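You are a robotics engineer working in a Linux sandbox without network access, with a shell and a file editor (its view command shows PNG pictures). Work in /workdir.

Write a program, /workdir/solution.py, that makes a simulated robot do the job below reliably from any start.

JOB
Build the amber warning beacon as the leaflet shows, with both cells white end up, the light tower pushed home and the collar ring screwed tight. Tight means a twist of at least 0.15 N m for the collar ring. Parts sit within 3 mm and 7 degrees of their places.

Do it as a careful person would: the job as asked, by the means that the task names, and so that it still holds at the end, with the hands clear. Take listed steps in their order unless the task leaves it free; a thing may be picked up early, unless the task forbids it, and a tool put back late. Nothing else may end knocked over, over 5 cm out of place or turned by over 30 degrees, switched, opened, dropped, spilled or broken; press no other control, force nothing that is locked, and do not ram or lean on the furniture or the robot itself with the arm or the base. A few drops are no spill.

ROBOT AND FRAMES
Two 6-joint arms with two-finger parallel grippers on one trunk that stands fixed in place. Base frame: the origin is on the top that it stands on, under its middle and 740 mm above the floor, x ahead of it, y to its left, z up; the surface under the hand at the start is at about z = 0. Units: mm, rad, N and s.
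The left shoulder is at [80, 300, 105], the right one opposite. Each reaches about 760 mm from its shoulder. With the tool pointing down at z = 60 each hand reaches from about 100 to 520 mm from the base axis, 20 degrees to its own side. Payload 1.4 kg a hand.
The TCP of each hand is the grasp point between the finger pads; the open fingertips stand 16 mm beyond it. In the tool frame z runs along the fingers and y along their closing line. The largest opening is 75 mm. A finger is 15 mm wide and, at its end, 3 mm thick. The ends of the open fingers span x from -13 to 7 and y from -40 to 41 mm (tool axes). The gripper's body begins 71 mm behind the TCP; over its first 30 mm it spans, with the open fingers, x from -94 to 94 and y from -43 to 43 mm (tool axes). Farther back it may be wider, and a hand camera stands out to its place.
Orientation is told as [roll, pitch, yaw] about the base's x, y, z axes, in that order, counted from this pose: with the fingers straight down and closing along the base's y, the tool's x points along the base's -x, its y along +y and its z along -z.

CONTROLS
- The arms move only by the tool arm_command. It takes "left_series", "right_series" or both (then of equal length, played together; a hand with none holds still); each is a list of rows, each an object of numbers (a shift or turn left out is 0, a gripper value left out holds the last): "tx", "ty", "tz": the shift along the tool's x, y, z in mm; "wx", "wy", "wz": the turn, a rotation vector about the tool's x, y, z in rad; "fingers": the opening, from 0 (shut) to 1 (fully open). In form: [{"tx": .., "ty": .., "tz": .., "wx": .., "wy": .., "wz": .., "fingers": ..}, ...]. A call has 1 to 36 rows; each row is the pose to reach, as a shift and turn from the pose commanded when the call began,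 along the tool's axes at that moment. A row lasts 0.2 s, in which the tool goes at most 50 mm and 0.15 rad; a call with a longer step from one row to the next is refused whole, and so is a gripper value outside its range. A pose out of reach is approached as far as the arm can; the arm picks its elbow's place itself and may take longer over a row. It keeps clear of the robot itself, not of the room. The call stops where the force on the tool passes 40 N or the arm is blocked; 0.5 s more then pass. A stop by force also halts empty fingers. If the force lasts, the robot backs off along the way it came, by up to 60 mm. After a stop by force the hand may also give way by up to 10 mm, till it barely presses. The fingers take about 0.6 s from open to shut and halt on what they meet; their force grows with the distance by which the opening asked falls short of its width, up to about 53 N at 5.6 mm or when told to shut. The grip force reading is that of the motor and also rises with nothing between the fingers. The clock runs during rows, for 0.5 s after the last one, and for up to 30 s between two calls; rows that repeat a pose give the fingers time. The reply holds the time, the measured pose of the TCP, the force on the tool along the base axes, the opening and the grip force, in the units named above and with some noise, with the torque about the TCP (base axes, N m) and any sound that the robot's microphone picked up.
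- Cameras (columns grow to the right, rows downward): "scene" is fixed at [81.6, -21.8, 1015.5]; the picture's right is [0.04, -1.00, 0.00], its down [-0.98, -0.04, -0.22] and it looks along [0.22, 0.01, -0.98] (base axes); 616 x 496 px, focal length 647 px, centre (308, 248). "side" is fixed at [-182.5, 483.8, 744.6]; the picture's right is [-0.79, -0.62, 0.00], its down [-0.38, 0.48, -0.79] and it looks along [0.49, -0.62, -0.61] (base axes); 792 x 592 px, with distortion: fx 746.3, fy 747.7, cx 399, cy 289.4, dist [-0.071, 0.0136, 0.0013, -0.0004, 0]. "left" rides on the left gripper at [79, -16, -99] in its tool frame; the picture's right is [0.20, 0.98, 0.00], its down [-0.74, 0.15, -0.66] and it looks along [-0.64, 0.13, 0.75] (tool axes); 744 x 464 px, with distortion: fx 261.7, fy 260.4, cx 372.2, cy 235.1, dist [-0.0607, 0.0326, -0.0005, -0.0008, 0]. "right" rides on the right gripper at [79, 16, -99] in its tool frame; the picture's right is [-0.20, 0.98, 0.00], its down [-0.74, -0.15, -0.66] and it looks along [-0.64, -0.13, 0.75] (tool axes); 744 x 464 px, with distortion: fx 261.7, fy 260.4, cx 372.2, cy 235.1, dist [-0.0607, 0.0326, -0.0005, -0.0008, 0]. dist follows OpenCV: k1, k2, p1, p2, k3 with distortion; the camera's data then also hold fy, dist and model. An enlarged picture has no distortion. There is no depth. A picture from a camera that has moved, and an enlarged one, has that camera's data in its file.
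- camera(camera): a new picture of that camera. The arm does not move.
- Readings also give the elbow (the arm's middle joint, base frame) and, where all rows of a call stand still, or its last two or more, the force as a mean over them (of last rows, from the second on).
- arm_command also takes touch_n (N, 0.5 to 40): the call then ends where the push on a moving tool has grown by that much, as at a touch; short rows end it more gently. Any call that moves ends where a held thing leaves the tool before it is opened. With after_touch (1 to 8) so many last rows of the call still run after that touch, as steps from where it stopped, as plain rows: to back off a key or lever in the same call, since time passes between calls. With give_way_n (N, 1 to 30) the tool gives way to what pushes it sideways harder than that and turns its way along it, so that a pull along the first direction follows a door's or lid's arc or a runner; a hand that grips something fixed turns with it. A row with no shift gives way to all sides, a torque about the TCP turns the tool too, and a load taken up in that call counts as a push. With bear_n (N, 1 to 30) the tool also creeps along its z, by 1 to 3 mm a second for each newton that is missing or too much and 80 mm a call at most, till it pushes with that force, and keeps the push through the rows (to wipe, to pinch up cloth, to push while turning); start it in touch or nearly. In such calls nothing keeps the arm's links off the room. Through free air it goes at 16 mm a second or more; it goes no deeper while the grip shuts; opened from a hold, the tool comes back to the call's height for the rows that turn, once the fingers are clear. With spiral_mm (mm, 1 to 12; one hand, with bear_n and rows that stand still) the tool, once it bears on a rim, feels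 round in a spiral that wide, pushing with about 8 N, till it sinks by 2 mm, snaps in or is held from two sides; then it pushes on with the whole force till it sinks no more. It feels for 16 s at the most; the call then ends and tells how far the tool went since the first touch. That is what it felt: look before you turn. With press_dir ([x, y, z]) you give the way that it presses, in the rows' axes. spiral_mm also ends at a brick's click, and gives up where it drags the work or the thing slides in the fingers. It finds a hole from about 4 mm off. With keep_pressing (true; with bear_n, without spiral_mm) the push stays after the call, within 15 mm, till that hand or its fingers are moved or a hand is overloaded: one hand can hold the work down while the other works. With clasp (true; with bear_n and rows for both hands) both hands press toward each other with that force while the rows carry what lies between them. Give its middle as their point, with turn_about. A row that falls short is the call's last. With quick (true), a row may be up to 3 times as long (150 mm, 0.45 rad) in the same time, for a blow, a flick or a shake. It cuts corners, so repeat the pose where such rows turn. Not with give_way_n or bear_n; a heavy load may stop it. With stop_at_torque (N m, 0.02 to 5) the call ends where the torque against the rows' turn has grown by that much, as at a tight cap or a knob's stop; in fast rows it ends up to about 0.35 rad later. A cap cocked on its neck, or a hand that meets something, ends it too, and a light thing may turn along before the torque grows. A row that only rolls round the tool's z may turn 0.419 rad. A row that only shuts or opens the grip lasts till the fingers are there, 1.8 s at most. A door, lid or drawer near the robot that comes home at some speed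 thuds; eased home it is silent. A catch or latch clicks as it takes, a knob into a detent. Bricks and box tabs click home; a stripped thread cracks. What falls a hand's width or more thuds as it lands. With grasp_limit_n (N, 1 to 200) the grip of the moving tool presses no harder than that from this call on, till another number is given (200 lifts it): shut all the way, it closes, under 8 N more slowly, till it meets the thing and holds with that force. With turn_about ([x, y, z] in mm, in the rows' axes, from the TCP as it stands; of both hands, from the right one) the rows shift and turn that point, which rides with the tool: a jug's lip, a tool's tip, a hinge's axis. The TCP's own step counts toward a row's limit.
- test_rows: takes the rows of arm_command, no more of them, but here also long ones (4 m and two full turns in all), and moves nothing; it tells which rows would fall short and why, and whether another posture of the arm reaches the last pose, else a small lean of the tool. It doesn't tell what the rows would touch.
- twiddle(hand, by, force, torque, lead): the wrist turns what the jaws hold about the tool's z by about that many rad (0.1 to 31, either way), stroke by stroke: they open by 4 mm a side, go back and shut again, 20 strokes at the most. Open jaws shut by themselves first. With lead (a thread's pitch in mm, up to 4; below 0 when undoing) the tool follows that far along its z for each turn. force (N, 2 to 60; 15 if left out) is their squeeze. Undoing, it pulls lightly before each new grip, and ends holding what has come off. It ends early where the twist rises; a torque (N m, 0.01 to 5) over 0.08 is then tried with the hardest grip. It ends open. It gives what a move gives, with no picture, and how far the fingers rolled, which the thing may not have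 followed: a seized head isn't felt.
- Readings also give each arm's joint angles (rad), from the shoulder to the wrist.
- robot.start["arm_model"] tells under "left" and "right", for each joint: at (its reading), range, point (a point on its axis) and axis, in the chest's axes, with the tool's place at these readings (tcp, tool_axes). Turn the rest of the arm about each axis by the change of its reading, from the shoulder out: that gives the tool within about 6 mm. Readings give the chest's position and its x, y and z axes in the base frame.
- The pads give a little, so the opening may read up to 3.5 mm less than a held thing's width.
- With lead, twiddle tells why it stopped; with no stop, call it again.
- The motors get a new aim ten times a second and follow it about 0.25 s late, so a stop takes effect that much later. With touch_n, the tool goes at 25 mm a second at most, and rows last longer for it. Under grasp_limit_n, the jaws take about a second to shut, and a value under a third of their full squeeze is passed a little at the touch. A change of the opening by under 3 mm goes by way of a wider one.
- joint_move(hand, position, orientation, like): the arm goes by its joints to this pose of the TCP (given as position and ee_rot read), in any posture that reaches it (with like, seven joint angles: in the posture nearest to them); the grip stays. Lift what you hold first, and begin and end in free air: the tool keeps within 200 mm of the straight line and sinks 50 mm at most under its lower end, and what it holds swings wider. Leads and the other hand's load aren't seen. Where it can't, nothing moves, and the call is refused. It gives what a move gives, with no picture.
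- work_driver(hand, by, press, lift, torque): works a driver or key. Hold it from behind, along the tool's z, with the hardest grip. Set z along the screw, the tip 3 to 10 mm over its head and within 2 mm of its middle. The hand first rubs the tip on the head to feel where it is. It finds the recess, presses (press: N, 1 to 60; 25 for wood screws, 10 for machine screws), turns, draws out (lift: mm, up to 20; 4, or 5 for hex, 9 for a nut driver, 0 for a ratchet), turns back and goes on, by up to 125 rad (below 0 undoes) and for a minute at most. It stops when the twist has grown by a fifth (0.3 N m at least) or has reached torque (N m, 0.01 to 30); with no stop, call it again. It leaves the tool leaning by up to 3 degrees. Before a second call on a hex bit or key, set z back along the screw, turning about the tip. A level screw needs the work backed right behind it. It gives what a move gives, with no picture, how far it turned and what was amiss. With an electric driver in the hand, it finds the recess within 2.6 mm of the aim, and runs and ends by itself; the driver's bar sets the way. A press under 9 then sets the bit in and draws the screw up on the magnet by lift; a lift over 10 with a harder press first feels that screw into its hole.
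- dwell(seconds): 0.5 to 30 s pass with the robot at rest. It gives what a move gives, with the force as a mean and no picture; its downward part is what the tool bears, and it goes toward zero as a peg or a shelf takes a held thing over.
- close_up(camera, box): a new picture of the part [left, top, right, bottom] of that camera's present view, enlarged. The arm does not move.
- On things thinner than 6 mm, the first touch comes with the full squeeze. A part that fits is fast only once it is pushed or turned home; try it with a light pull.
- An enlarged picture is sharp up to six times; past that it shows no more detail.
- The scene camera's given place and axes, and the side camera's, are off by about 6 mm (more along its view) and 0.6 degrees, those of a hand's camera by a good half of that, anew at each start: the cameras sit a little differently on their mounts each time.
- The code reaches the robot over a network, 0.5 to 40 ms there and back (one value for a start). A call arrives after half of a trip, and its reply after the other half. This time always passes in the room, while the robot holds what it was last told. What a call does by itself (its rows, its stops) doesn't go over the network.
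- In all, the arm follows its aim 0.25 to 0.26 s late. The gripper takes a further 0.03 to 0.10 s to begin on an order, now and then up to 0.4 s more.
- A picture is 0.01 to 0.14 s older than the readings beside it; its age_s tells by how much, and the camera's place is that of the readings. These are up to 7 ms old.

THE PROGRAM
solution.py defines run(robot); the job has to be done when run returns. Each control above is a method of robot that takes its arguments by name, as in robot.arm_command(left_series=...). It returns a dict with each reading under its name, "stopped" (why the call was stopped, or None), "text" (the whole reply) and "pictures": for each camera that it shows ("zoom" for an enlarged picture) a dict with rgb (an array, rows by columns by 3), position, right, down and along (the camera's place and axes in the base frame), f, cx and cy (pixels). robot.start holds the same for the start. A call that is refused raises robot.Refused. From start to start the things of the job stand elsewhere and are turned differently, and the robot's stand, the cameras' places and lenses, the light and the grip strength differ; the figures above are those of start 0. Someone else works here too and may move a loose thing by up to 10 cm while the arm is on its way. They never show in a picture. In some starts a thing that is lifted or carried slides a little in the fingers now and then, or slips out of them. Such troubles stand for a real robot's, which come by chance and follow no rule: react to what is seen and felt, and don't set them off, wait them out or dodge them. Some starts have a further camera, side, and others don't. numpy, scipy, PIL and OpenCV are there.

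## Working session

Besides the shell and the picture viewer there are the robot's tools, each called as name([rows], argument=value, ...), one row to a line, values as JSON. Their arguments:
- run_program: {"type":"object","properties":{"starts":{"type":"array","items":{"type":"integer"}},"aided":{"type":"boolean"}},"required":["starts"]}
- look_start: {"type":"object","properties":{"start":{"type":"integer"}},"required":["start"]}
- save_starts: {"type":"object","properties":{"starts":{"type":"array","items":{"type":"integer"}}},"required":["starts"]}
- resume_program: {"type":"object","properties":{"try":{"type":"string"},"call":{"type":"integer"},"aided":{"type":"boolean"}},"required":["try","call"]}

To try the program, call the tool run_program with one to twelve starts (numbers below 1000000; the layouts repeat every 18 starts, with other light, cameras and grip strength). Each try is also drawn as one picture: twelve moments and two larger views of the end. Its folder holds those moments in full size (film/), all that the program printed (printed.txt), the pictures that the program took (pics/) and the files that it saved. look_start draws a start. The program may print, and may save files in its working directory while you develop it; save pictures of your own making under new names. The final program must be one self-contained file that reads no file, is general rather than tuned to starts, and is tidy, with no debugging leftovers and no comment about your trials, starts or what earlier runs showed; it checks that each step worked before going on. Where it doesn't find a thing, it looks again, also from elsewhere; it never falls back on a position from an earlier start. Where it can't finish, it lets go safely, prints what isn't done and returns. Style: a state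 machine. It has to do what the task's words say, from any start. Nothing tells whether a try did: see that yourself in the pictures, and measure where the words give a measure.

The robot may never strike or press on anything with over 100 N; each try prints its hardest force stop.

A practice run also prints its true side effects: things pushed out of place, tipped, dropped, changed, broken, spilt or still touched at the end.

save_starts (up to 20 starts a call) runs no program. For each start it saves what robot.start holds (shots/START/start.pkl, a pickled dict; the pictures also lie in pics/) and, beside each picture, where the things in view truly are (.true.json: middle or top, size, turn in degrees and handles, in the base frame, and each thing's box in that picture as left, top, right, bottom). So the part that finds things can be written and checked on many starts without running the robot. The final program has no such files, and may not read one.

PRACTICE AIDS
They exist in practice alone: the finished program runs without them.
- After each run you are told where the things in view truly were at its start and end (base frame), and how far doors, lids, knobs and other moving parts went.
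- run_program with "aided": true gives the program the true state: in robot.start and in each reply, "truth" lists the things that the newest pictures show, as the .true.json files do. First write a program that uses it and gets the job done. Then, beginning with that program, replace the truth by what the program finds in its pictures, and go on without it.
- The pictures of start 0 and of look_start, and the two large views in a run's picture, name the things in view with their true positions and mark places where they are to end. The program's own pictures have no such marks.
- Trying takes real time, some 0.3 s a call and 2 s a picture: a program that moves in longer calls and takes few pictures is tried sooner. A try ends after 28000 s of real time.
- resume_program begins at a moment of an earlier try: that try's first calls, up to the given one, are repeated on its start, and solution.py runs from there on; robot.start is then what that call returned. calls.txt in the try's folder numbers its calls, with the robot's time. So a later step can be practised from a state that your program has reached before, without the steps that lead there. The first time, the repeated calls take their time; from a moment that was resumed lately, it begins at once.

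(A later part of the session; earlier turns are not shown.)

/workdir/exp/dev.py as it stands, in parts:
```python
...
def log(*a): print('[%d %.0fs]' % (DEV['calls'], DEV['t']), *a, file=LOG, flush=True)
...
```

View /workdir/pics/m1.png

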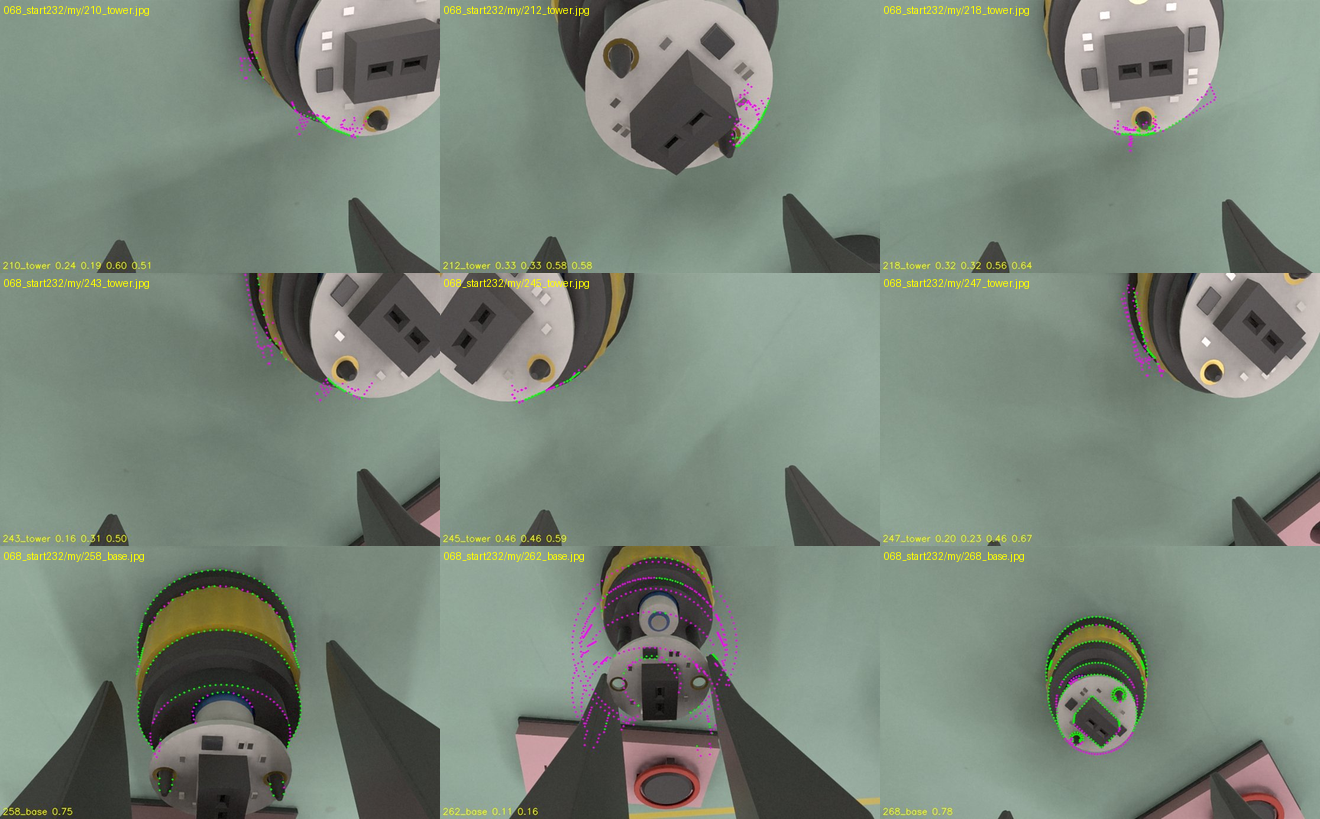

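```bash
cd /workdir && cat > exp/cnt.py <<'E'
import re,glob,collections,numpy as np
D=collections.defaultdict(list)
for f in glob.glob('runs/0[4-6][0-9]_start*/log.txt'):
    if int(f[5:8])<42: continue
    for l in open(f):
        m=re.match(r'\[(\d+) \d+s\] look (\w+) q ([\d.]+) n (\d+).*sd \[ ?([\d.]+)',l)
        if m and float(m[3])>=0.55:
            sd=float(m[5]); D[m[2], 'rough' if sd>=10 else 'lean' if sd==6 else 'askew' if sd==4 else 'fine'].append((int(m[4]),float(m[3]),f[5:-8],int(m[1])))
for k in sorted(D):
    v=sorted(D[k]); n=np.array([x[0] for x in v]); print(k,len(v),np.percentile(n,[0,1,5,25,50,100]).round(), v[:6] if k[1]!='fine' else '')
E
python exp/cnt.py; sed -n 140,215p src/60_skills.py; grep -n "def fit\|def find\|def score\|class Fit" -A32 src/20_vision.py | sed -n 1,130p
```

```text
('base', 'askew') 12 [ 76.  76.  77.  77. 174. 324.] [(76, 0.61, '068_start232', 653), (77, 0.62, '065_start209', 590), (77, 0.63, '058_start188', 434), (77, 0.75, '065_start209', 510), (80, 0.69, '068_start221', 580), (82, 0.63, '058_start188', 453)]
('base', 'fine') 6692 [ 14.  28.  66. 125. 181. 342.] 
('base', 'rough') 107 [258. 260. 270. 302. 316. 374.] [(258, 0.74, '046_start174', 18), (260, 0.74, '047_start5', 19), (265, 0.75, '047_start3', 188), (265, 0.77, '058_start190', 65), (267, 0.77, '043_start154', 46), (270, 0.72, '047_start12', 194)]
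('board', 'askew') 2 [ 17.  18.  23.  46.  75. 133.] [(17, 0.71, '065_start211', 236), (133, 0.97, '065_start215', 121)]
('board', 'fine') 1378 [ 15.  26.  31.  43. 119. 187.] 
('board', 'lean') 2 [147. 147. 147. 148. 148. 149.] [(147, 0.83, '053_start2', 77), (149, 0.83, '055_start2', 77)]
('board', 'rough') 103 [ 88.  93. 114. 166. 177. 192.] [(88, 0.77, '048_start0', 186), (93, 0.84, '048_start0', 208), (96, 0.86, '048_start0', 138), (102, 0.78, '048_start0', 133), (113, 0.76, '046_start180', 33), (114, 0.77, '065_start216', 73)]
('cell', 'askew') 62 [17. 18. 19. 31. 48. 90.] [(17, 0.57, '065_start216', 222), (18, 0.62, '065_start216', 310), (18, 0.62, '065_start216', 356), (19, 0.58, '065_start216', 352), (20, 0.56, '065_start216', 309), (20, 0.56, '065_start216', 359)]
('cell', 'fine') 2324 [ 18.  38.  44.  58.  63. 113.] 
('cell', 'lean') 1 [51. 51. 51. 51. 51. 51.] [(51, 0.6, '068_start224', 91)]
('cell', 'rough') 195 [ 53.  55.  74.  98. 104. 115.] [(53, 0.64, '042_start155', 34), (53, 0.64, '042_start155', 114), (55, 0.66, '042_start160', 44), (68, 0.81, '068_start227', 34), (69, 0.81, '065_start216', 257), (70, 0.84, '058_start191', 33)]
('collar', 'askew') 6 [31. 32. 38. 60. 61. 95.] [(31, 0.86, '042_start163', 561), (59, 0.62, '065_start208', 451), (61, 0.64, '068_start219', 444), (61, 0.65, '068_start223', 323), (62, 0.66, '068_start221', 453), (95, 0.65, '065_start208', 456)]
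('collar', 'fine') 1661 [ 28.  68.  71.  91. 104. 176.] 
('collar', 'lean') 3 [62. 63. 65. 76. 90. 91.] [(62, 0.63, '065_start208', 451), (90, 0.61, '065_start208', 462), (91, 0.62, '065_start208', 456)]
('collar', 'rough') 106 [ 59. 115. 128. 137. 146. 170.] [(59, 0.62, '065_start208', 451), (115, 0.73, '050_start12', 152), (122, 0.72, '047_start9', 136), (125, 0.69, '062_start205', 60), (127, 0.71, '065_start215', 39), (128, 0.72, '042_start163', 41)]
('holder', 'rough') 101 [105. 106. 106. 107. 109. 184.] [(105, 1.0, '046_start172', 66), (106, 1.0, '043_start162', 65), (106, 1.0, '046_start170', 37), (106, 1.0, '046_start180', 38), (106, 1.0, '058_start187', 35), (106, 1.0, '058_start188', 41)]
('lens', 'askew') 5 [66. 66. 67. 69. 69. 83.] [(66, 0.66, '062_start201', 400), (69, 0.64, '056_start3', 159), (69, 0.64, '058_start186', 410), (71, 0.68, '068_start219', 380), (83, 0.83, '068_start234', 358)]
('lens', 'fine') 1149 [ 45.  69.  76.  85.  90. 119.] 
('lens', 'rough') 107 [ 73.  74.  78.  86.  92. 119.] [(73, 0.65, '042_start163', 43), (74, 0.95, '049_start177', 330), (75, 0.65, '046_start181', 45), (77, 0.66, '068_start235', 45), (78, 0.68, '043_start154', 62), (78, 0.68, '046_start172', 61)]
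('seal', 'askew') 6 [112. 112. 114. 123. 138. 142.] [(112, 0.84, '042_start152', 259), (119, 0.78, '042_start152', 210), (135, 0.78, '065_start215', 235), (141, 0.81, '046_start176', 237), (141, 0.82, '058_start189', 271), (142, 0.82, '042_start152', 231)]
('seal', 'fine') 1599 [ 76.  84.  90. 111. 123. 174.] 
('seal', 'lean') 7 [ 40.  44.  60. 107. 125. 147.] [(40, 0.67, '058_start189', 243), (106, 0.92, '065_start212', 244), (108, 0.62, '058_start189', 250), (125, 0.72, '058_start189', 257), (131, 0.76, '058_start189', 264), (142, 0.82, '062_start205', 235)]
('seal', 'rough') 248 [ 35. 104. 123. 131. 137. 169.] [(35, 0.56, '045_start169', 385), (42, 0.56, '042_start152', 259), (100, 0.72, '045_start161', 260), (108, 0.72, '058_start189', 268), (112, 0.64, '043_start164', 50), (117, 0.68, '046_start174', 38)]
('tower', 'askew') 162 [ 16.  16.  17.  33.  36. 123.] [(16, 0.67, '042_start160', 322), (16, 0.67, '043_start165', 189), (16, 0.67, '043_start165', 191), (16, 0.67, '043_start165', 195), (16, 0.67, '068_start232', 247), (17, 0.71, '043_start165', 187)]
('tower', 'fine') 1144 [ 14.  19.  34.  40.  61. 155.] 
('tower', 'lean') 6 [ 18.  18.  18.  20.  22. 115.] [(18, 0.6, '068_start232', 210), (20, 0.59, '068_start232', 245), (21, 0.58, '068_start232', 212), (22, 0.56, '068_start232', 218), (96, 0.89, '062_start200', 75), (115, 0.93, '062_start197', 158)]
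('tower', 'rough') 220 [ 65.  70.  73.  94. 125. 160.] [(65, 0.82, '065_start217', 200), (70, 0.71, '046_start176', 31), (70, 0.8, '042_start163', 192), (72, 0.77, '047_start12', 47), (72, 0.77, '058_start192', 42), (72, 0.79, '047_start12', 47)]
        """Gives the poses of parts, after a wider search if need be. Parts `besides` them may be hidden."""
        for astray in (0, 15):
            poses = self.look(arm, *besides, *parts, astray=astray)[len(besides):]
            missing = [part for part, pose in zip(parts, poses) if pose is None]
            if not missing:
                return poses
        raise Missing(missing[0])

    def visit(self, arm, viewpoint):
        self.world.travel(arm, viewpoint, FULL_OPENING)
        if len(arm.mount_fixes) < 4:
            arm.find_fingers()

    def inspect(self, *parts):
        """Looks at parts from close by, from one side after another; gives their poses as they are seen."""
        missing = parts[0]
        for arm in sorted(self.arms, key=lambda arm: not arm.calibrated):
            viewpoints = list(itertools.islice(self.planner.viewpoints(arm, parts[0]), 0, 9, 4))
            for number, viewpoint in enumerate(viewpoints):
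                self.visit(arm, viewpoint)
                poses = self.look(arm, *parts, astray=8 * number)
                missing = next((part for part, pose in zip(parts, poses) if pose is None), None)
                if missing is None:
                    if not arm.calibrated:
                        self.calibrate(arm, parts[0])
                    return poses
            if viewpoints:
                break
        raise Missing(missing)

    def calibrate(self, arm, part):
        """Looks at a part from several sides."""
        for yaw in (-0.9, 0.9, 0.0):
            viewpoint = next(self.planner.viewpoints(arm, part, [yaw]), None)
            if viewpoint is not None:
                self.visit(arm, viewpoint)
                self.must_see(arm, part)
        if not arm.mount_fixes:
            raise Setback(f"the {arm.side} hand's camera does not make out the fingers")
        arm.calibrated = True

    def surround(self, arm, part, grasp):
        """Brings the open fingers down round a part, look by look; gives its pose."""
        planned = part.pose
        self.world.travel(arm, shifted(planned @ grasp.approach, UP * grasp.rise), grasp.opening)
        arm.open_to(grasp.opening)
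        pose, = self.must_see(arm, part)
        if norm(twist_to(planned, part.pose)[:5] * [0.6, 0.6, 1, 30, 30]) > 6:
            raise Setback(f"the {part.kind} does not lie as was thought")
        if norm(twist_to(arm.pose, shifted(pose @ grasp.approach, UP * grasp.rise))[:3]) > 1.5:
            arm.glide(shifted(pose @ grasp.approach, UP * grasp.rise), tolerance=2.0)
        arm.glide(shifted(pose @ grasp.approach, UP * 4))
        pose, = self.must_see(arm, part)
        arm.glide(pose @ grasp.approach, step=3, tolerance=0.8)
        pose, = self.must_see(arm, part)
        if norm(twist_to(arm.pose, pose @ grasp.approach)[:3]) > 3:
            raise Setback(f"the fingers are not round the {part.kind}")
        return pose if part.mark is None else nudged(pose, 0.5 * twist_to(pose, part.pose))

    def pick(self, arm, part, grasp):
        pose = self.surround(arm, part, grasp)
        if part.kind == "seal":
            arm.push(arm.pose, FEEL, arm.pose[:3, 3], rows=2)
        self.close(arm, grasp.span, HANDLING[part.kind].force)
        if not max(grasp.width - 5, 0.2 * grasp.width) < arm.opening < grasp.width + 2.5:
            arm.open_to(grasp.opening)
            raise Missing(part)
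        part.ride(arm, pose @ grasp.approach @ inverse(grasp.local))
        part.local[:3, 3] -= [0, apply(part.local, grasp.local[:3, 3])[1], 0]
        arm.held, self.grip, self.width = part, part.local, arm.opening
        arm.rise(grasp.rise, step=8)
        self.must_see(arm, part)

    def unseat(self, arm, part, grasp, spot):
        """Lifts the seal ring off its boss and lets it down over a spot close by. A pinch does not hold it for long,
        so this is done without a pause."""
72:def find_edges(view, trace, reach):
73-    """For each traced point: how far along its normal the picture's edge lies, and how strong that edge is."""
74-    half = int(np.ceil(reach)) + 4
75-    offsets = np.arange(-half, half + 1)
76-    along = trace.normals[:, ::-1] * [1, -1]
77-    pixels = trace.pixels[:, None] + offsets[:, None] * trace.normals[:, None]
78-    colours = np.mean([view.read(view.rgb, pixels + k * along[:, None]) for k in (-2, -1, 0, 1, 2)], 0)
79-    signal = (np.log(colours + 12) * CUE_WEIGHTS[trace.cues][:, None]).sum(-1)
80-    rise = 3 * ndimage.gaussian_filter1d(signal, 1.2, axis=1, order=1, mode="nearest")
81-    peaks = (rise >= np.roll(rise, 1, 1)) & (rise >= np.roll(rise, -1, 1)) & (np.abs(offsets) <= half - 4)
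82-    merit = np.where(peaks, np.tanh(rise / 0.4), -1) * np.exp(-(offsets / reach) ** 2)
83-    best, rows = merit.argmax(1).clip(4, 2 * half - 4), np.arange(len(merit))
84-    window = colours[rows[:, None], best[:, None] + np.arange(-4, 5)]
85-    step = window[:, 6] - window[:, 2]
86-    slopes = np.maximum((np.diff(window, axis=1) * step[:, None]).sum(-1), 0) ** 2
87-    slopes *= [0.2, 0.8, 1, 1, 1, 1, 0.8, 0.2]
88-    fine = (slopes * np.arange(-3.5, 4)).sum(1) / np.maximum(slopes.sum(1), 1e-6)
89-    strength = np.where(merit[rows, best] > 0, rise[rows, best], 0) * view.holds(trace.pixels)
90-    return offsets[best] + fine, strength
91-
92-
93:class Fit:
94-    """A fitted pose, the share of edge points that were met, and the pose's information matrix."""
95-
96-    def __init__(self, pose, quality=0.0, count=0, information=None):
97-        self.pose, self.quality, self.count = pose, quality, count
98-        self.information = np.zeros((6, 6)) if information is None else information
99-
100-
101:def fit(view, shape, pose, spread, reach=2.0):
102-    """Draws a shape's edges onto those of the picture. `spread` tells how well the pose is known: six
103-    deviations (shift and turn, base axes) or their covariance; `reach` is the first search range in mm."""
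104-    spread = np.asarray(spread, float)
105-    prior = np.diag(1 / spread ** 2) if spread.ndim == 1 else np.linalg.inv(spread)
106-    if not shape.period:
107-        prior[3:, 3:] += 1e6 * np.outer(pose[:3, 2], pose[:3, 2])
108-    scale, start, chosen = view.scale(pose[:3, 3]), pose, None
109-    ranges = np.geomspace(max(reach * scale, 2.5), max(0.3 * scale, 2.0), 7)
110-    for turn, span in enumerate(ranges):
111-        trace = Trace(view, shape, pose, None if turn in (0, 3) else chosen)
112-        chosen = trace.chosen
113-        if len(chosen) < 8:
114-            return Fit(start)
115-        gaps, strength = find_edges(view, trace, span)
116-        arms = trace.points - pose[:3, 3]
117-        moves = [np.broadcast_to(axis, arms.shape) for axis in np.eye(3)] + [np.cross(axis, arms) for axis in np.eye(3)]
118-        jacobian = np.stack([((view.project(trace.points + 1e-3 * move) - trace.pixels) * trace.normals).sum(1) / 1e-3
119-                             for move in moves], 1)
120-        trust = np.clip((strength - 0.05) / 0.25, 0, 1)
121-        twist, drift = np.zeros(6), twist_to(start, pose)
122-        for width in np.geomspace(span, max(span / 4, 0.9), 5):
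123-            weights = trust / (1 + ((gaps - jacobian @ twist) / width) ** 2) ** 2 / (2 * width) ** 2
124-            information = (jacobian.T * weights) @ jacobian
125-            twist = np.linalg.solve(information + prior, (jacobian.T * weights) @ gaps - prior @ drift)
126-        pose = nudged(pose, twist)
127-    met = (np.abs(gaps - jacobian @ twist) < max(0.22 * scale, 1.2)) & (strength > 0.12)
128-    shown = view.holds(trace.pixels)
129-    return Fit(pose, met.sum() / max(shown.sum(), 0.5 * len(shown), 24), int(met.sum()), information)
130-
131-
132-def search(view, shape, pose, radius, grain=1.5):
133-    """Slides a shape over the picture, by up to `radius` mm on the level; gives the best few (score, pose)."""
--
155:def find(view, shape, pose, doubt):
156-    """Searches for a shape as far from `pose` as the covariance `doubt` allows, and fits it."""
157-    radius = 3 * np.sqrt(max(doubt[0, 0], doubt[1, 1]))
158-    period = 2 * np.pi if quarters_of(pose) == 1 else shape.period
159-    counts = np.minimum([2, 2, 3] * np.sqrt(np.diag(doubt)[3:]), [0.5, 0.5, period / 2]) // TURN_STEP
160-    rolls, pitches, yaws = (np.arange(-count, count + 1) * TURN_STEP for count in counts)
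161-    turns = {*itertools.product(rolls, pitches, [0.0]), *itertools.product([0.0], [0.0], yaws)}
162-    deeper = 0.08 * (pose[:3, 3] - view.eye)
163-    depths = 2 * np.sqrt(doubt[2, 2]) // norm(deeper)
164-    guesses = [nudged(pose, np.r_[k * deeper, turn]) for turn in sorted(turns) for k in np.arange(-depths, depths + 1)]
165-    found = [peak for guess in guesses for peak in search(view, shape, guess, radius, np.clip(radius / 10, 0.8, 2.5))]
166-    guesses = [guess for _, guess in sorted(found, key=first, reverse=True)[:1 + int(min(radius / 4, 4))]] + [pose]
167-    guesses = [fit(view, shape, guess, doubt, np.clip(radius / 5, 1.5, 3)).pose for guess in guesses]
168-    results = [fit(view, shape, guess, doubt, 1.0) for guess in guesses]
169-    return max(results, key=lambda result: result.quality * result.count)
170-
171-
```

```bash
cd /workdir && awk -F'[][ ]' '$2>=305 && $2<=335' runs/068_start234/log.txt | cut -c1-200 | head -70; grep -n "site =>" runs/068_start234/log.txt; sed -n 215,400p src/60_skills.py
```

```text
[305 411s] look base q 0.81 n 188 moved [-0.08 -1.07 -0.03] [-0.1 -0.  -0.9] sd [1.7 1.7 1.4] -> [ 419.2 -102.1   -0. ] yaw 5.1 tilt 0.1
[305 411s] look seal q 0.78 n 105 moved [ 0.02  0.01 -0.29] [ 0.1 -0.2  0.1] sd [1.1 2.3 2.5] -> [ 417.3 -100.6  107.8] yaw -68.5 tilt 0.5
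[305 411s]   off seal away -2.10 side -1.19 h 61.97 [-0.2  0.8  1.4]
[306 413s]    arm r 1  F [1.4, 0.8, 0.1] T [0.01, -0.01, 0.02] w 4.2 33.0  
[307 413s] look base q 0.83 n 196 moved [-0.33 -0.54  0.75] [-0.2 -0.1 -0.6] sd [1.5 1.5 1.4] -> [ 418.9 -101.9    0.8] yaw 5.2 tilt 0.3
[307 413s] look seal q 0.78 n 104 moved [ 0.06 -0.12 -0.18] [ 0.  -0.4  0. ] sd [1.  2.4 2.5] -> [ 417.3 -100.8  109.3] yaw -69.5 tilt 0.5
[307 413s]   off seal away -1.52 side -0.95 h 62.66 [-0.1  0.2  0.3]
[308 415s]    arm r 1  F [-2.6, -0.3, -1.3] T [0.01, -0.03, 0.0] w 4.2 32.3  
[309 415s] look base q 0.84 n 191 moved [ 0.74 -0.58  0.5 ] [ 0.1 -0.1 -0.3] sd [1.5 1.5 1.4] -> [ 419.9 -102.1    0.6] yaw 5.2 tilt 0.2
[309 415s] look seal q 0.75 n 101 moved [-0.05 -0.15 -0.24] [-0.1 -0.4  0. ] sd [1.  2.4 2.5] -> [ 419.  -101.7  110. ] yaw -69.7 tilt 0.5
[309 415s]   off seal away -0.73 side -0.50 h 63.63 [-0.1  0.1  0. ]
[310 418s]    arm r 7  F [1.1, 1.4, -0.1] T [0.01, 0.01, 0.01] w 4.2 32.6  
[310 418s] ALIGN right seal 30 0.45
[311 418s] look base q 0.82 n 178 moved [-0.26  0.14 -0.17] [-0.1 -0.  -0.2] sd [1.5 1.5 1.4] -> [ 419.  -101.5   -0.1] yaw 5.4 tilt 0.2
[311 418s] look seal q 0.95 n 113 moved [-0.01 -0.16 -0.12] [-0.1 -0.3 -0. ] sd [1.  2.4 2.5] -> [ 420.6 -101.3   78.7] yaw -69.9 tilt 0.8
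[311 418s]   off seal away 0.50 side 1.66 h 32.96 [ 0.1 -0.4 -0.3]
[312 420s]    arm r 1  F [0.9, 0.3, 0.7] T [0.01, 0.03, 0.01] w 4.2 32.7  
[313 420s] look base q 0.81 n 169 moved [-0.55  0.3   0.18] [-0.  0.  0.] sd [1.5 1.5 1.4] -> [ 418.6 -101.3    0.2] yaw 5.5 tilt 0.1
[313 420s] look seal q 0.96 n 109 moved [-0.12 -0.02  0.25] [-0.2  0.2 -0.1] sd [1.  2.4 2.5] -> [ 418.8 -101.7   75.9] yaw -69.9 tilt 0.3
[313 420s]   off seal away 0.53 side 0.15 h 29.38 [ 0.  -0.1 -0.4]
[314 422s]    arm r 1  F [-1.9, -1.4, 0.2] T [0.0, -0.05, 0.0] w 4.2 32.3  
[315 422s] look base q 0.81 n 170 moved [-0.85 -0.03 -0.09] [-0.1  0.1  0.1] sd [1.4 1.4 1.4] -> [ 418.3 -101.6   -0. ] yaw 5.6 tilt 0.2
[315 422s] look seal q 0.95 n 105 moved [-0.05 -0.13  0.01] [-0.2 -0.1 -0. ] sd [1.  2.4 2.5] -> [ 418.1 -102.    75.6] yaw -69.5 tilt 0.4
[315 422s]   off seal away 0.37 side -0.33 h 29.55 [ 0.1 -0.  -0.1]
[316 424s]    arm r 1  F [0.3, 0.0, 0.4] T [-0.02, -0.01, -0.04] w 4.2 32.6  
[317 425s]    arm r 2  F [-0.2, 0.3, 0.0] T [0.01, -0.01, 0.02] w 8.3 0.0  
[318 426s]    arm r 1 {'grasp_limit_n': 200} F [0.5, 0.1, -0.1] T [0.02, 0.03, -0.03] w 8.3 0.0  
[319 427s]    arm r 4  F [2.4, 1.2, 1.5] T [-0.01, 0.02, -0.05] w 8.3 0.1  
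[319 427s] STATE 319 settle
[319 427s] == SETTLE seal
[319 427s] CENTRE_SEAL right
[319 427s] STRADDLE right 1.1333116081994525 41 70
[319 427s] !! SETBACK settle a pose is out of the right arm's reach | travel:1174 < straddle:2222 < g:2681 < centre_seal:2233
[319 427s] == RECOVER seal
[319 427s] STATE 319 check
[319 427s] == CHECK seal
[319 427s] INSPECT base seal
[320 432s]    arm r 17  F [-2.1, -0.9, -1.3] T [-0.01, -0.04, -0.03] w 74.9 0.0  
[321 432s] look base q 0.77 n 186 moved [-0.09  0.73  1.07] [ 0.  -0.1  1. ] sd [2.2 2.2 1.4] -> [ 418.9 -100.8    1.1] yaw 6.5 tilt 0.1
[321 432s] look seal q 0.91 n 97 moved [-0.5  -0.29  0.  ] [-0.1 -0.1 -0.1] sd [1. 1. 2.] -> [ 418.3 -101.1   47.1] yaw -68.6 tilt 0.3
[321 432s] == LEVEL lens
[321 432s] INSPECT base tower
[322 434s]    arm r 2  F [0.6, 0.8, 0.5] T [0.02, 0.02, 0.0] w 74.9 0.2  
[323 434s] look base q 0.82 n 194 moved [-0.15  0.88  0.22] [-0.  -0.2  0.4] sd [1.6 1.6 1.4] -> [ 418.9 -100.1    0.3] yaw 6.4 tilt 0.2
[323 434s] look tower q 0.95 n 75 moved [0.79 0.07 0.41] [-0.4  4.5 -0.7] sd [1. 1. 2.] -> [ 419.5 -100.    78.3] yaw -174.3 tilt 4.3
[323 434s] PRESS_ON right tower 
[323 434s] !! SETBACK level a pose is out of the right arm's reach | travel:1174 < press_on:2195 < g:2681 < level:2546
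[323 434s] == RECOVER lens
[323 434s] STATE 323 search
[323 434s] == SEARCH lens
[329 434s] scan scene cpu 2 found [('lens', 317, -122, 0.7)] lost []
[331 440s]    arm r 9  F [1.6, 1.3, 1.3] T [0.0, 0.04, 0.06] w 74.9 0.1  
[333 440s] == MEASURE lens
[333 440s] INSPECT lens
[334 443s]    arm r 5  F [-1.3, -1.0, 0.0] T [0.04, -0.02, -0.01] w 74.9 0.1  
[335 443s] look lens q 0.78 n 94 moved [ 2.76 -5.43 -0.48] [-0.1  0.1 -0. ] sd [12.1 12.1  1.5] -> [ 319.8 -127.8   -0.5] yaw -0.0 tilt 0.1
[335 443s] STATE 335 fetch
[335 443s] == FETCH lens
[335 443s] DIRECT lens
[335 443s] direct => (np.float64(0.79), ('right', -12, 'skew 0', 0, False)) cpu 1.4
[335 443s] PICK right lens 
71:[50 99s] site => None cpu 18.0
        so this is done without a pause."""
        pose = self.surround(arm, part, grasp)
        self.pinch(arm)
        part.disturbed = True
        start, shift = arm.pose, (spot - part.pose)[:3, 3]
        for step, pace in ((UP * PINCH_LIFT, 45), (shift * [1, 1, 0] + UP * PINCH_LIFT, 25), (shift, 12)):
            arm.glide(shifted(start, step), pace)
        self.release(arm, 12)
        part.rest(upright(spot[:3, 3] - UP * (PINCH_DEPTH + 2.7)), ROUGH)
        self.withdraw(arm)
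        if all(self.look(arm, part)[0] is None for _ in range(2)):
            part.rest(pose, ROUGH)
            raise Setback(f"the {part.kind} has not come off its boss")

    def close(self, arm, width, force):
        """Closes the fingers on something this wide."""
        arm.stay(2, width + 4.5)
        arm.stay(1, 0, grasp_limit_n=force)

    def pinch(self, arm):
        """Closes the fingers anew until they barely press; the seal ring squashes and slides out of a firmer grip."""
        for attempt in range(24):
            arm.stay(2, PINCH_WIDTH + 4.5)
            forces = []
            for fingers in (self.pinched, None, None):
                arm.stay(1, fingers)
                forces.append(arm.grip_force)
            force = np.mean(forces[1:])
            if PINCH - 0.55 < force < PINCH + 0.55 + 0.03 * attempt and forces[0] < force + 1:
                return
            wider = np.clip((force - PINCH) / 11, -0.1, 0.3)
            self.pinched = np.clip(self.pinched + wider, PINCH_WIDTH - 2.2, PINCH_WIDTH + 0.8)

    def holds(self, arm):
        """Whether the part that was taken is still between the fingers."""
        return arm.opening > max(self.width - 4, self.width / 2)

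    def release(self, arm, spare):
        """Opens the fingers by so much; the grip is let off before its limit is lifted."""
        opening, arm.held = min(arm.opening + spare, FULL_OPENING), None
        arm.stay(2, opening)
        arm.stay(1, opening, grasp_limit_n=NO_LIMIT)
        arm.open_to(opening)

    def withdraw(self, arm):
        """Draws the hand, with what it holds, straight up until it is above everything that is close to it."""
        load = arm.held and (arm.held.shape, arm.held.local)
        hand = self.world.hand(arm, arm.joints, arm.opening, load)
        near = [part for part in self.world.parts if not carried_by(part, [arm]) and not part.lost
                and norm(part.middle[:2] - arm.pose[:2, 3]) < 50]
        height = max([part.points[:, 2].max() for part in near], default=20) + 12 - lowest(hand)
        if height > 0:
            arm.rise(height)

    def put_down(self, arm, spot):
        """Lets the held part go at a pose. One that has fallen before may tip or roll, and is measured anew."""
        part = arm.held
        self.world.travel(arm, over(spot, HOVER, part))
        self.look(arm, part)
        arm.glide(over(spot, 4, part))
        arm.glide(over(spot, -0.5, part), step=2, adapt=False)
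        self.release(arm, min(HANDLING[part.kind].spare, 12))
        part.rest(spot, ROUGH if part.disturbed else NUDGED * [2, 2, 1, 1, 1, 2])
        self.withdraw(arm)
        if not part.rough:
            self.must_see(arm, part)

    def target(self, arm, part):
        """Looks at the held part and at what it goes on, and gives its seat as seen from the hand. The board is of
        no help when it is seen edge on."""
        if part.kind == "tower" and unit(arm.camera[:3, 3] - part.pose[:3, 3])[2] > 0.4:
            board = self.world.part("board")
            pose, _ = self.must_see(arm, board, part, besides=[self.base])
            turn = np.pi * round((yaw_of(part.seat) - yaw_of(board.local)) / np.pi)
            return upright(apply(pose, UP * SOCKET_TOP), yaw_of(pose) + turn)
        return self.must_see(arm, self.base, part)[0] @ part.seat

    def align(self, arm, part, height, tolerance, bias=0.0):
        """Corrects, look by look, until the held part is right over its seat, shifted by `bias`; gives that place."""
        lever = {"board": 14, "tower": 4}.get(part.kind, 0)
        for _ in range(10):
            target = shifted(self.target(arm, part), bias)
            twist = twist_to(part.pose, shifted(target, UP * height))
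            if norm(twist[:2]) + lever * abs(twist[5]) < tolerance and abs(twist[2]) < 1.8 and norm(twist[3:5]) < 0.035:
                return target
            if self.planner.strain(arm, over(target, height, part), arm.opening, 0.2, skip=[part]) == np.inf:
                raise Setback(f"the {part.kind} cannot be brought over its seat as it is held")
            arm.glide(over(target, height, part), step=5)
            tolerance *= 1.12
        raise Setback(f"the {part.kind} cannot be lined up with its seat")

    def insert(self, arm, part, release):
        """Lowers the held part, step by step and under the eye of the hand's camera, to `release` mm over its seat."""
        stops = HANDLING[part.kind].stops
        self.world.travel(arm, over(self.base.pose @ part.seat, stops[0], part))
        for stop, below in zip(stops, [*stops[1:], 0]):
            rim = next((rim for rim in HANDLING[part.kind].rims if below < rim < stop), None)
            if rim:
                target = self.enter(arm, part, stop, rim)
            else:
                target = self.align(arm, part, stop, 1.5 if stop == stops[0] else 0.9 if below else 0.45)
            if below:
                arm.glide(over(target, below, part), step=5)
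        if (part.pose - target)[2, 3] > release + 0.5:
            arm.glide(over(target, release, part), step=2, adapt=False)
        self.unsettle()

    def enter(self, arm, part, stop, rim):
        """Lowers the held part from a stop past a rim, and gives its seat; the tower is pushed home. If it catches on
        the rim, its height is known, which tells how far the camera has misjudged it along the line of sight."""
        bias = 0 * UP
        for feel in (0, 0.8, -0.8, 1.6, -1.6, 0):
            target = self.align(arm, part, stop, 0.45, bias)
            arm.glide(over(target, rim - 5.3, part), step=1.5, adapt=False)
            if part.kind == "tower" and self.press_home(arm, part.pose):
                return target
            seat = self.target(arm, part)
            height, sight = (part.pose - seat)[2, 3], unit(part.pose[:3, 3] - arm.camera[:3, 3])
            if height < rim - 2:
                return target
            most = 1 / max(norm(sight[:2]), 0.28)
            bias = np.clip((height - rim) / sight[2], -most, most) * sight + feel * unit(sight * [1, 1, 0])
            arm.rise(stop + 1 + bias[2] - height, step=3)
        raise Setback(f"the {part.kind} does not go in")

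    def unsettle(self):
        """The base has been touched, and may stand a little differently now."""
        self.base.rest(levelled(self.base.mark.guess, self.base.pose), NUDGED)
        self.base.margin = 0.0

    def press_home(self, arm, pose, forces=SNAP_FORCES):
        """Pushes straight down on the thing at this pose, harder and harder; tells whether it was heard to snap in."""
        start, point, self.link.sounds = arm.pose, pose[:3, 3], []

        def level():
            return frame([*start[:2, 3], arm.pose[2, 3] - 0.5], start[:3, :3])

        for force in forces:
            arm.push(level(), force, point)
            if self.link.sounds:
                arm.push(level(), force + 4, point)
                break
        arm.push(shifted(level(), UP * (0.5 + GIVE * force)), 0, point)
        return self.link.snapped

    def press_on(self, arm, part, forces):
        """Pushes a part down with the fingertips on its top."""
        yaws, top = self.planner.stroke(arm), self.world.top(part)
        self.world.travel(arm, self.planner.astride(yaws[len(yaws) // 2], top + 14), 3)
        for height in (6, 0.5):
            axis = upright(self.must_see(arm, self.base, part)[1][:3, 3] * [1, 1, 0])
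            arm.glide(self.planner.astride(yaws[len(yaws) // 2], top + height, axis), step=3)
        self.press_home(arm, shifted(axis, UP * top), forces)
        self.unsettle()
        self.withdraw(arm)

    def set_on_thread(self, arm, part):
        """Lets the held collar sink until it rests on the thread."""
        start = arm.pose
        for _ in range(3):
            arm.push(frame([*start[:2, 3], arm.pose[2, 3] - 1.5], start[:3, :3]), 2, part.pose[:3, 3], rows=2)
        arm.push(frame([*start[:2, 3], arm.pose[2, 3] + 0.5], start[:3, :3]), 0, part.pose[:3, 3], rows=1)

    def straddle(self, arm, yaw, tips, opening):
        """Brings the open fingers down on both sides of the beacon; gives the base's pose as seen from there."""
        outward, tool = self.planner.outward(arm), arm.pose
        height, now = tool[2, 3] - FINGERTIP, outward + wrapped(yaw_of(tool @ frame(rotation=TOOL_DOWN)) - outward)
        if norm(twist_to(tool, self.planner.astride(now, height))[[0, 1, 3, 4]] * [1, 1, 50, 50]) < 6:
            arm.open_to(opening)
            yaws = np.linspace(now, yaw, int(abs(yaw - now) / (7.5 * DEG)) + 2)[1:]
            path = [arm.joints_for(self.planner.astride(between, height)) for between in yaws]
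            if any(q is None for q in path) or arm.play(path):
                raise Setback(f"the {arm.side} hand could not turn about the beacon")
        else:
            self.withdraw(arm)
            self.world.travel(arm, self.planner.astride(yaw, self.world.top(self.base) + 8), opening)
            arm.open_to(opening)
        for tolerance in (None, 0.8) if arm.pose[2, 3] - FINGERTIP > tips + 10 else (0.8,):
            pose = upright(self.must_see(arm, self.base)[0][:3, 3])
            arm.glide(self.planner.astride(yaw, tips + (0 if tolerance else 8), pose), step=8, tolerance=tolerance)
        return pose

    def centre_seal(self, arm):
        """Closes the fingers lightly on the thread, twice and crosswise, which pushes the seal ring to the middle."""
        yaws = self.planner.stroke(arm)
        for index in (max(len(yaws) // 2 - 7, 0), min(len(yaws) // 2 + 8, len(yaws) - 1)):
```

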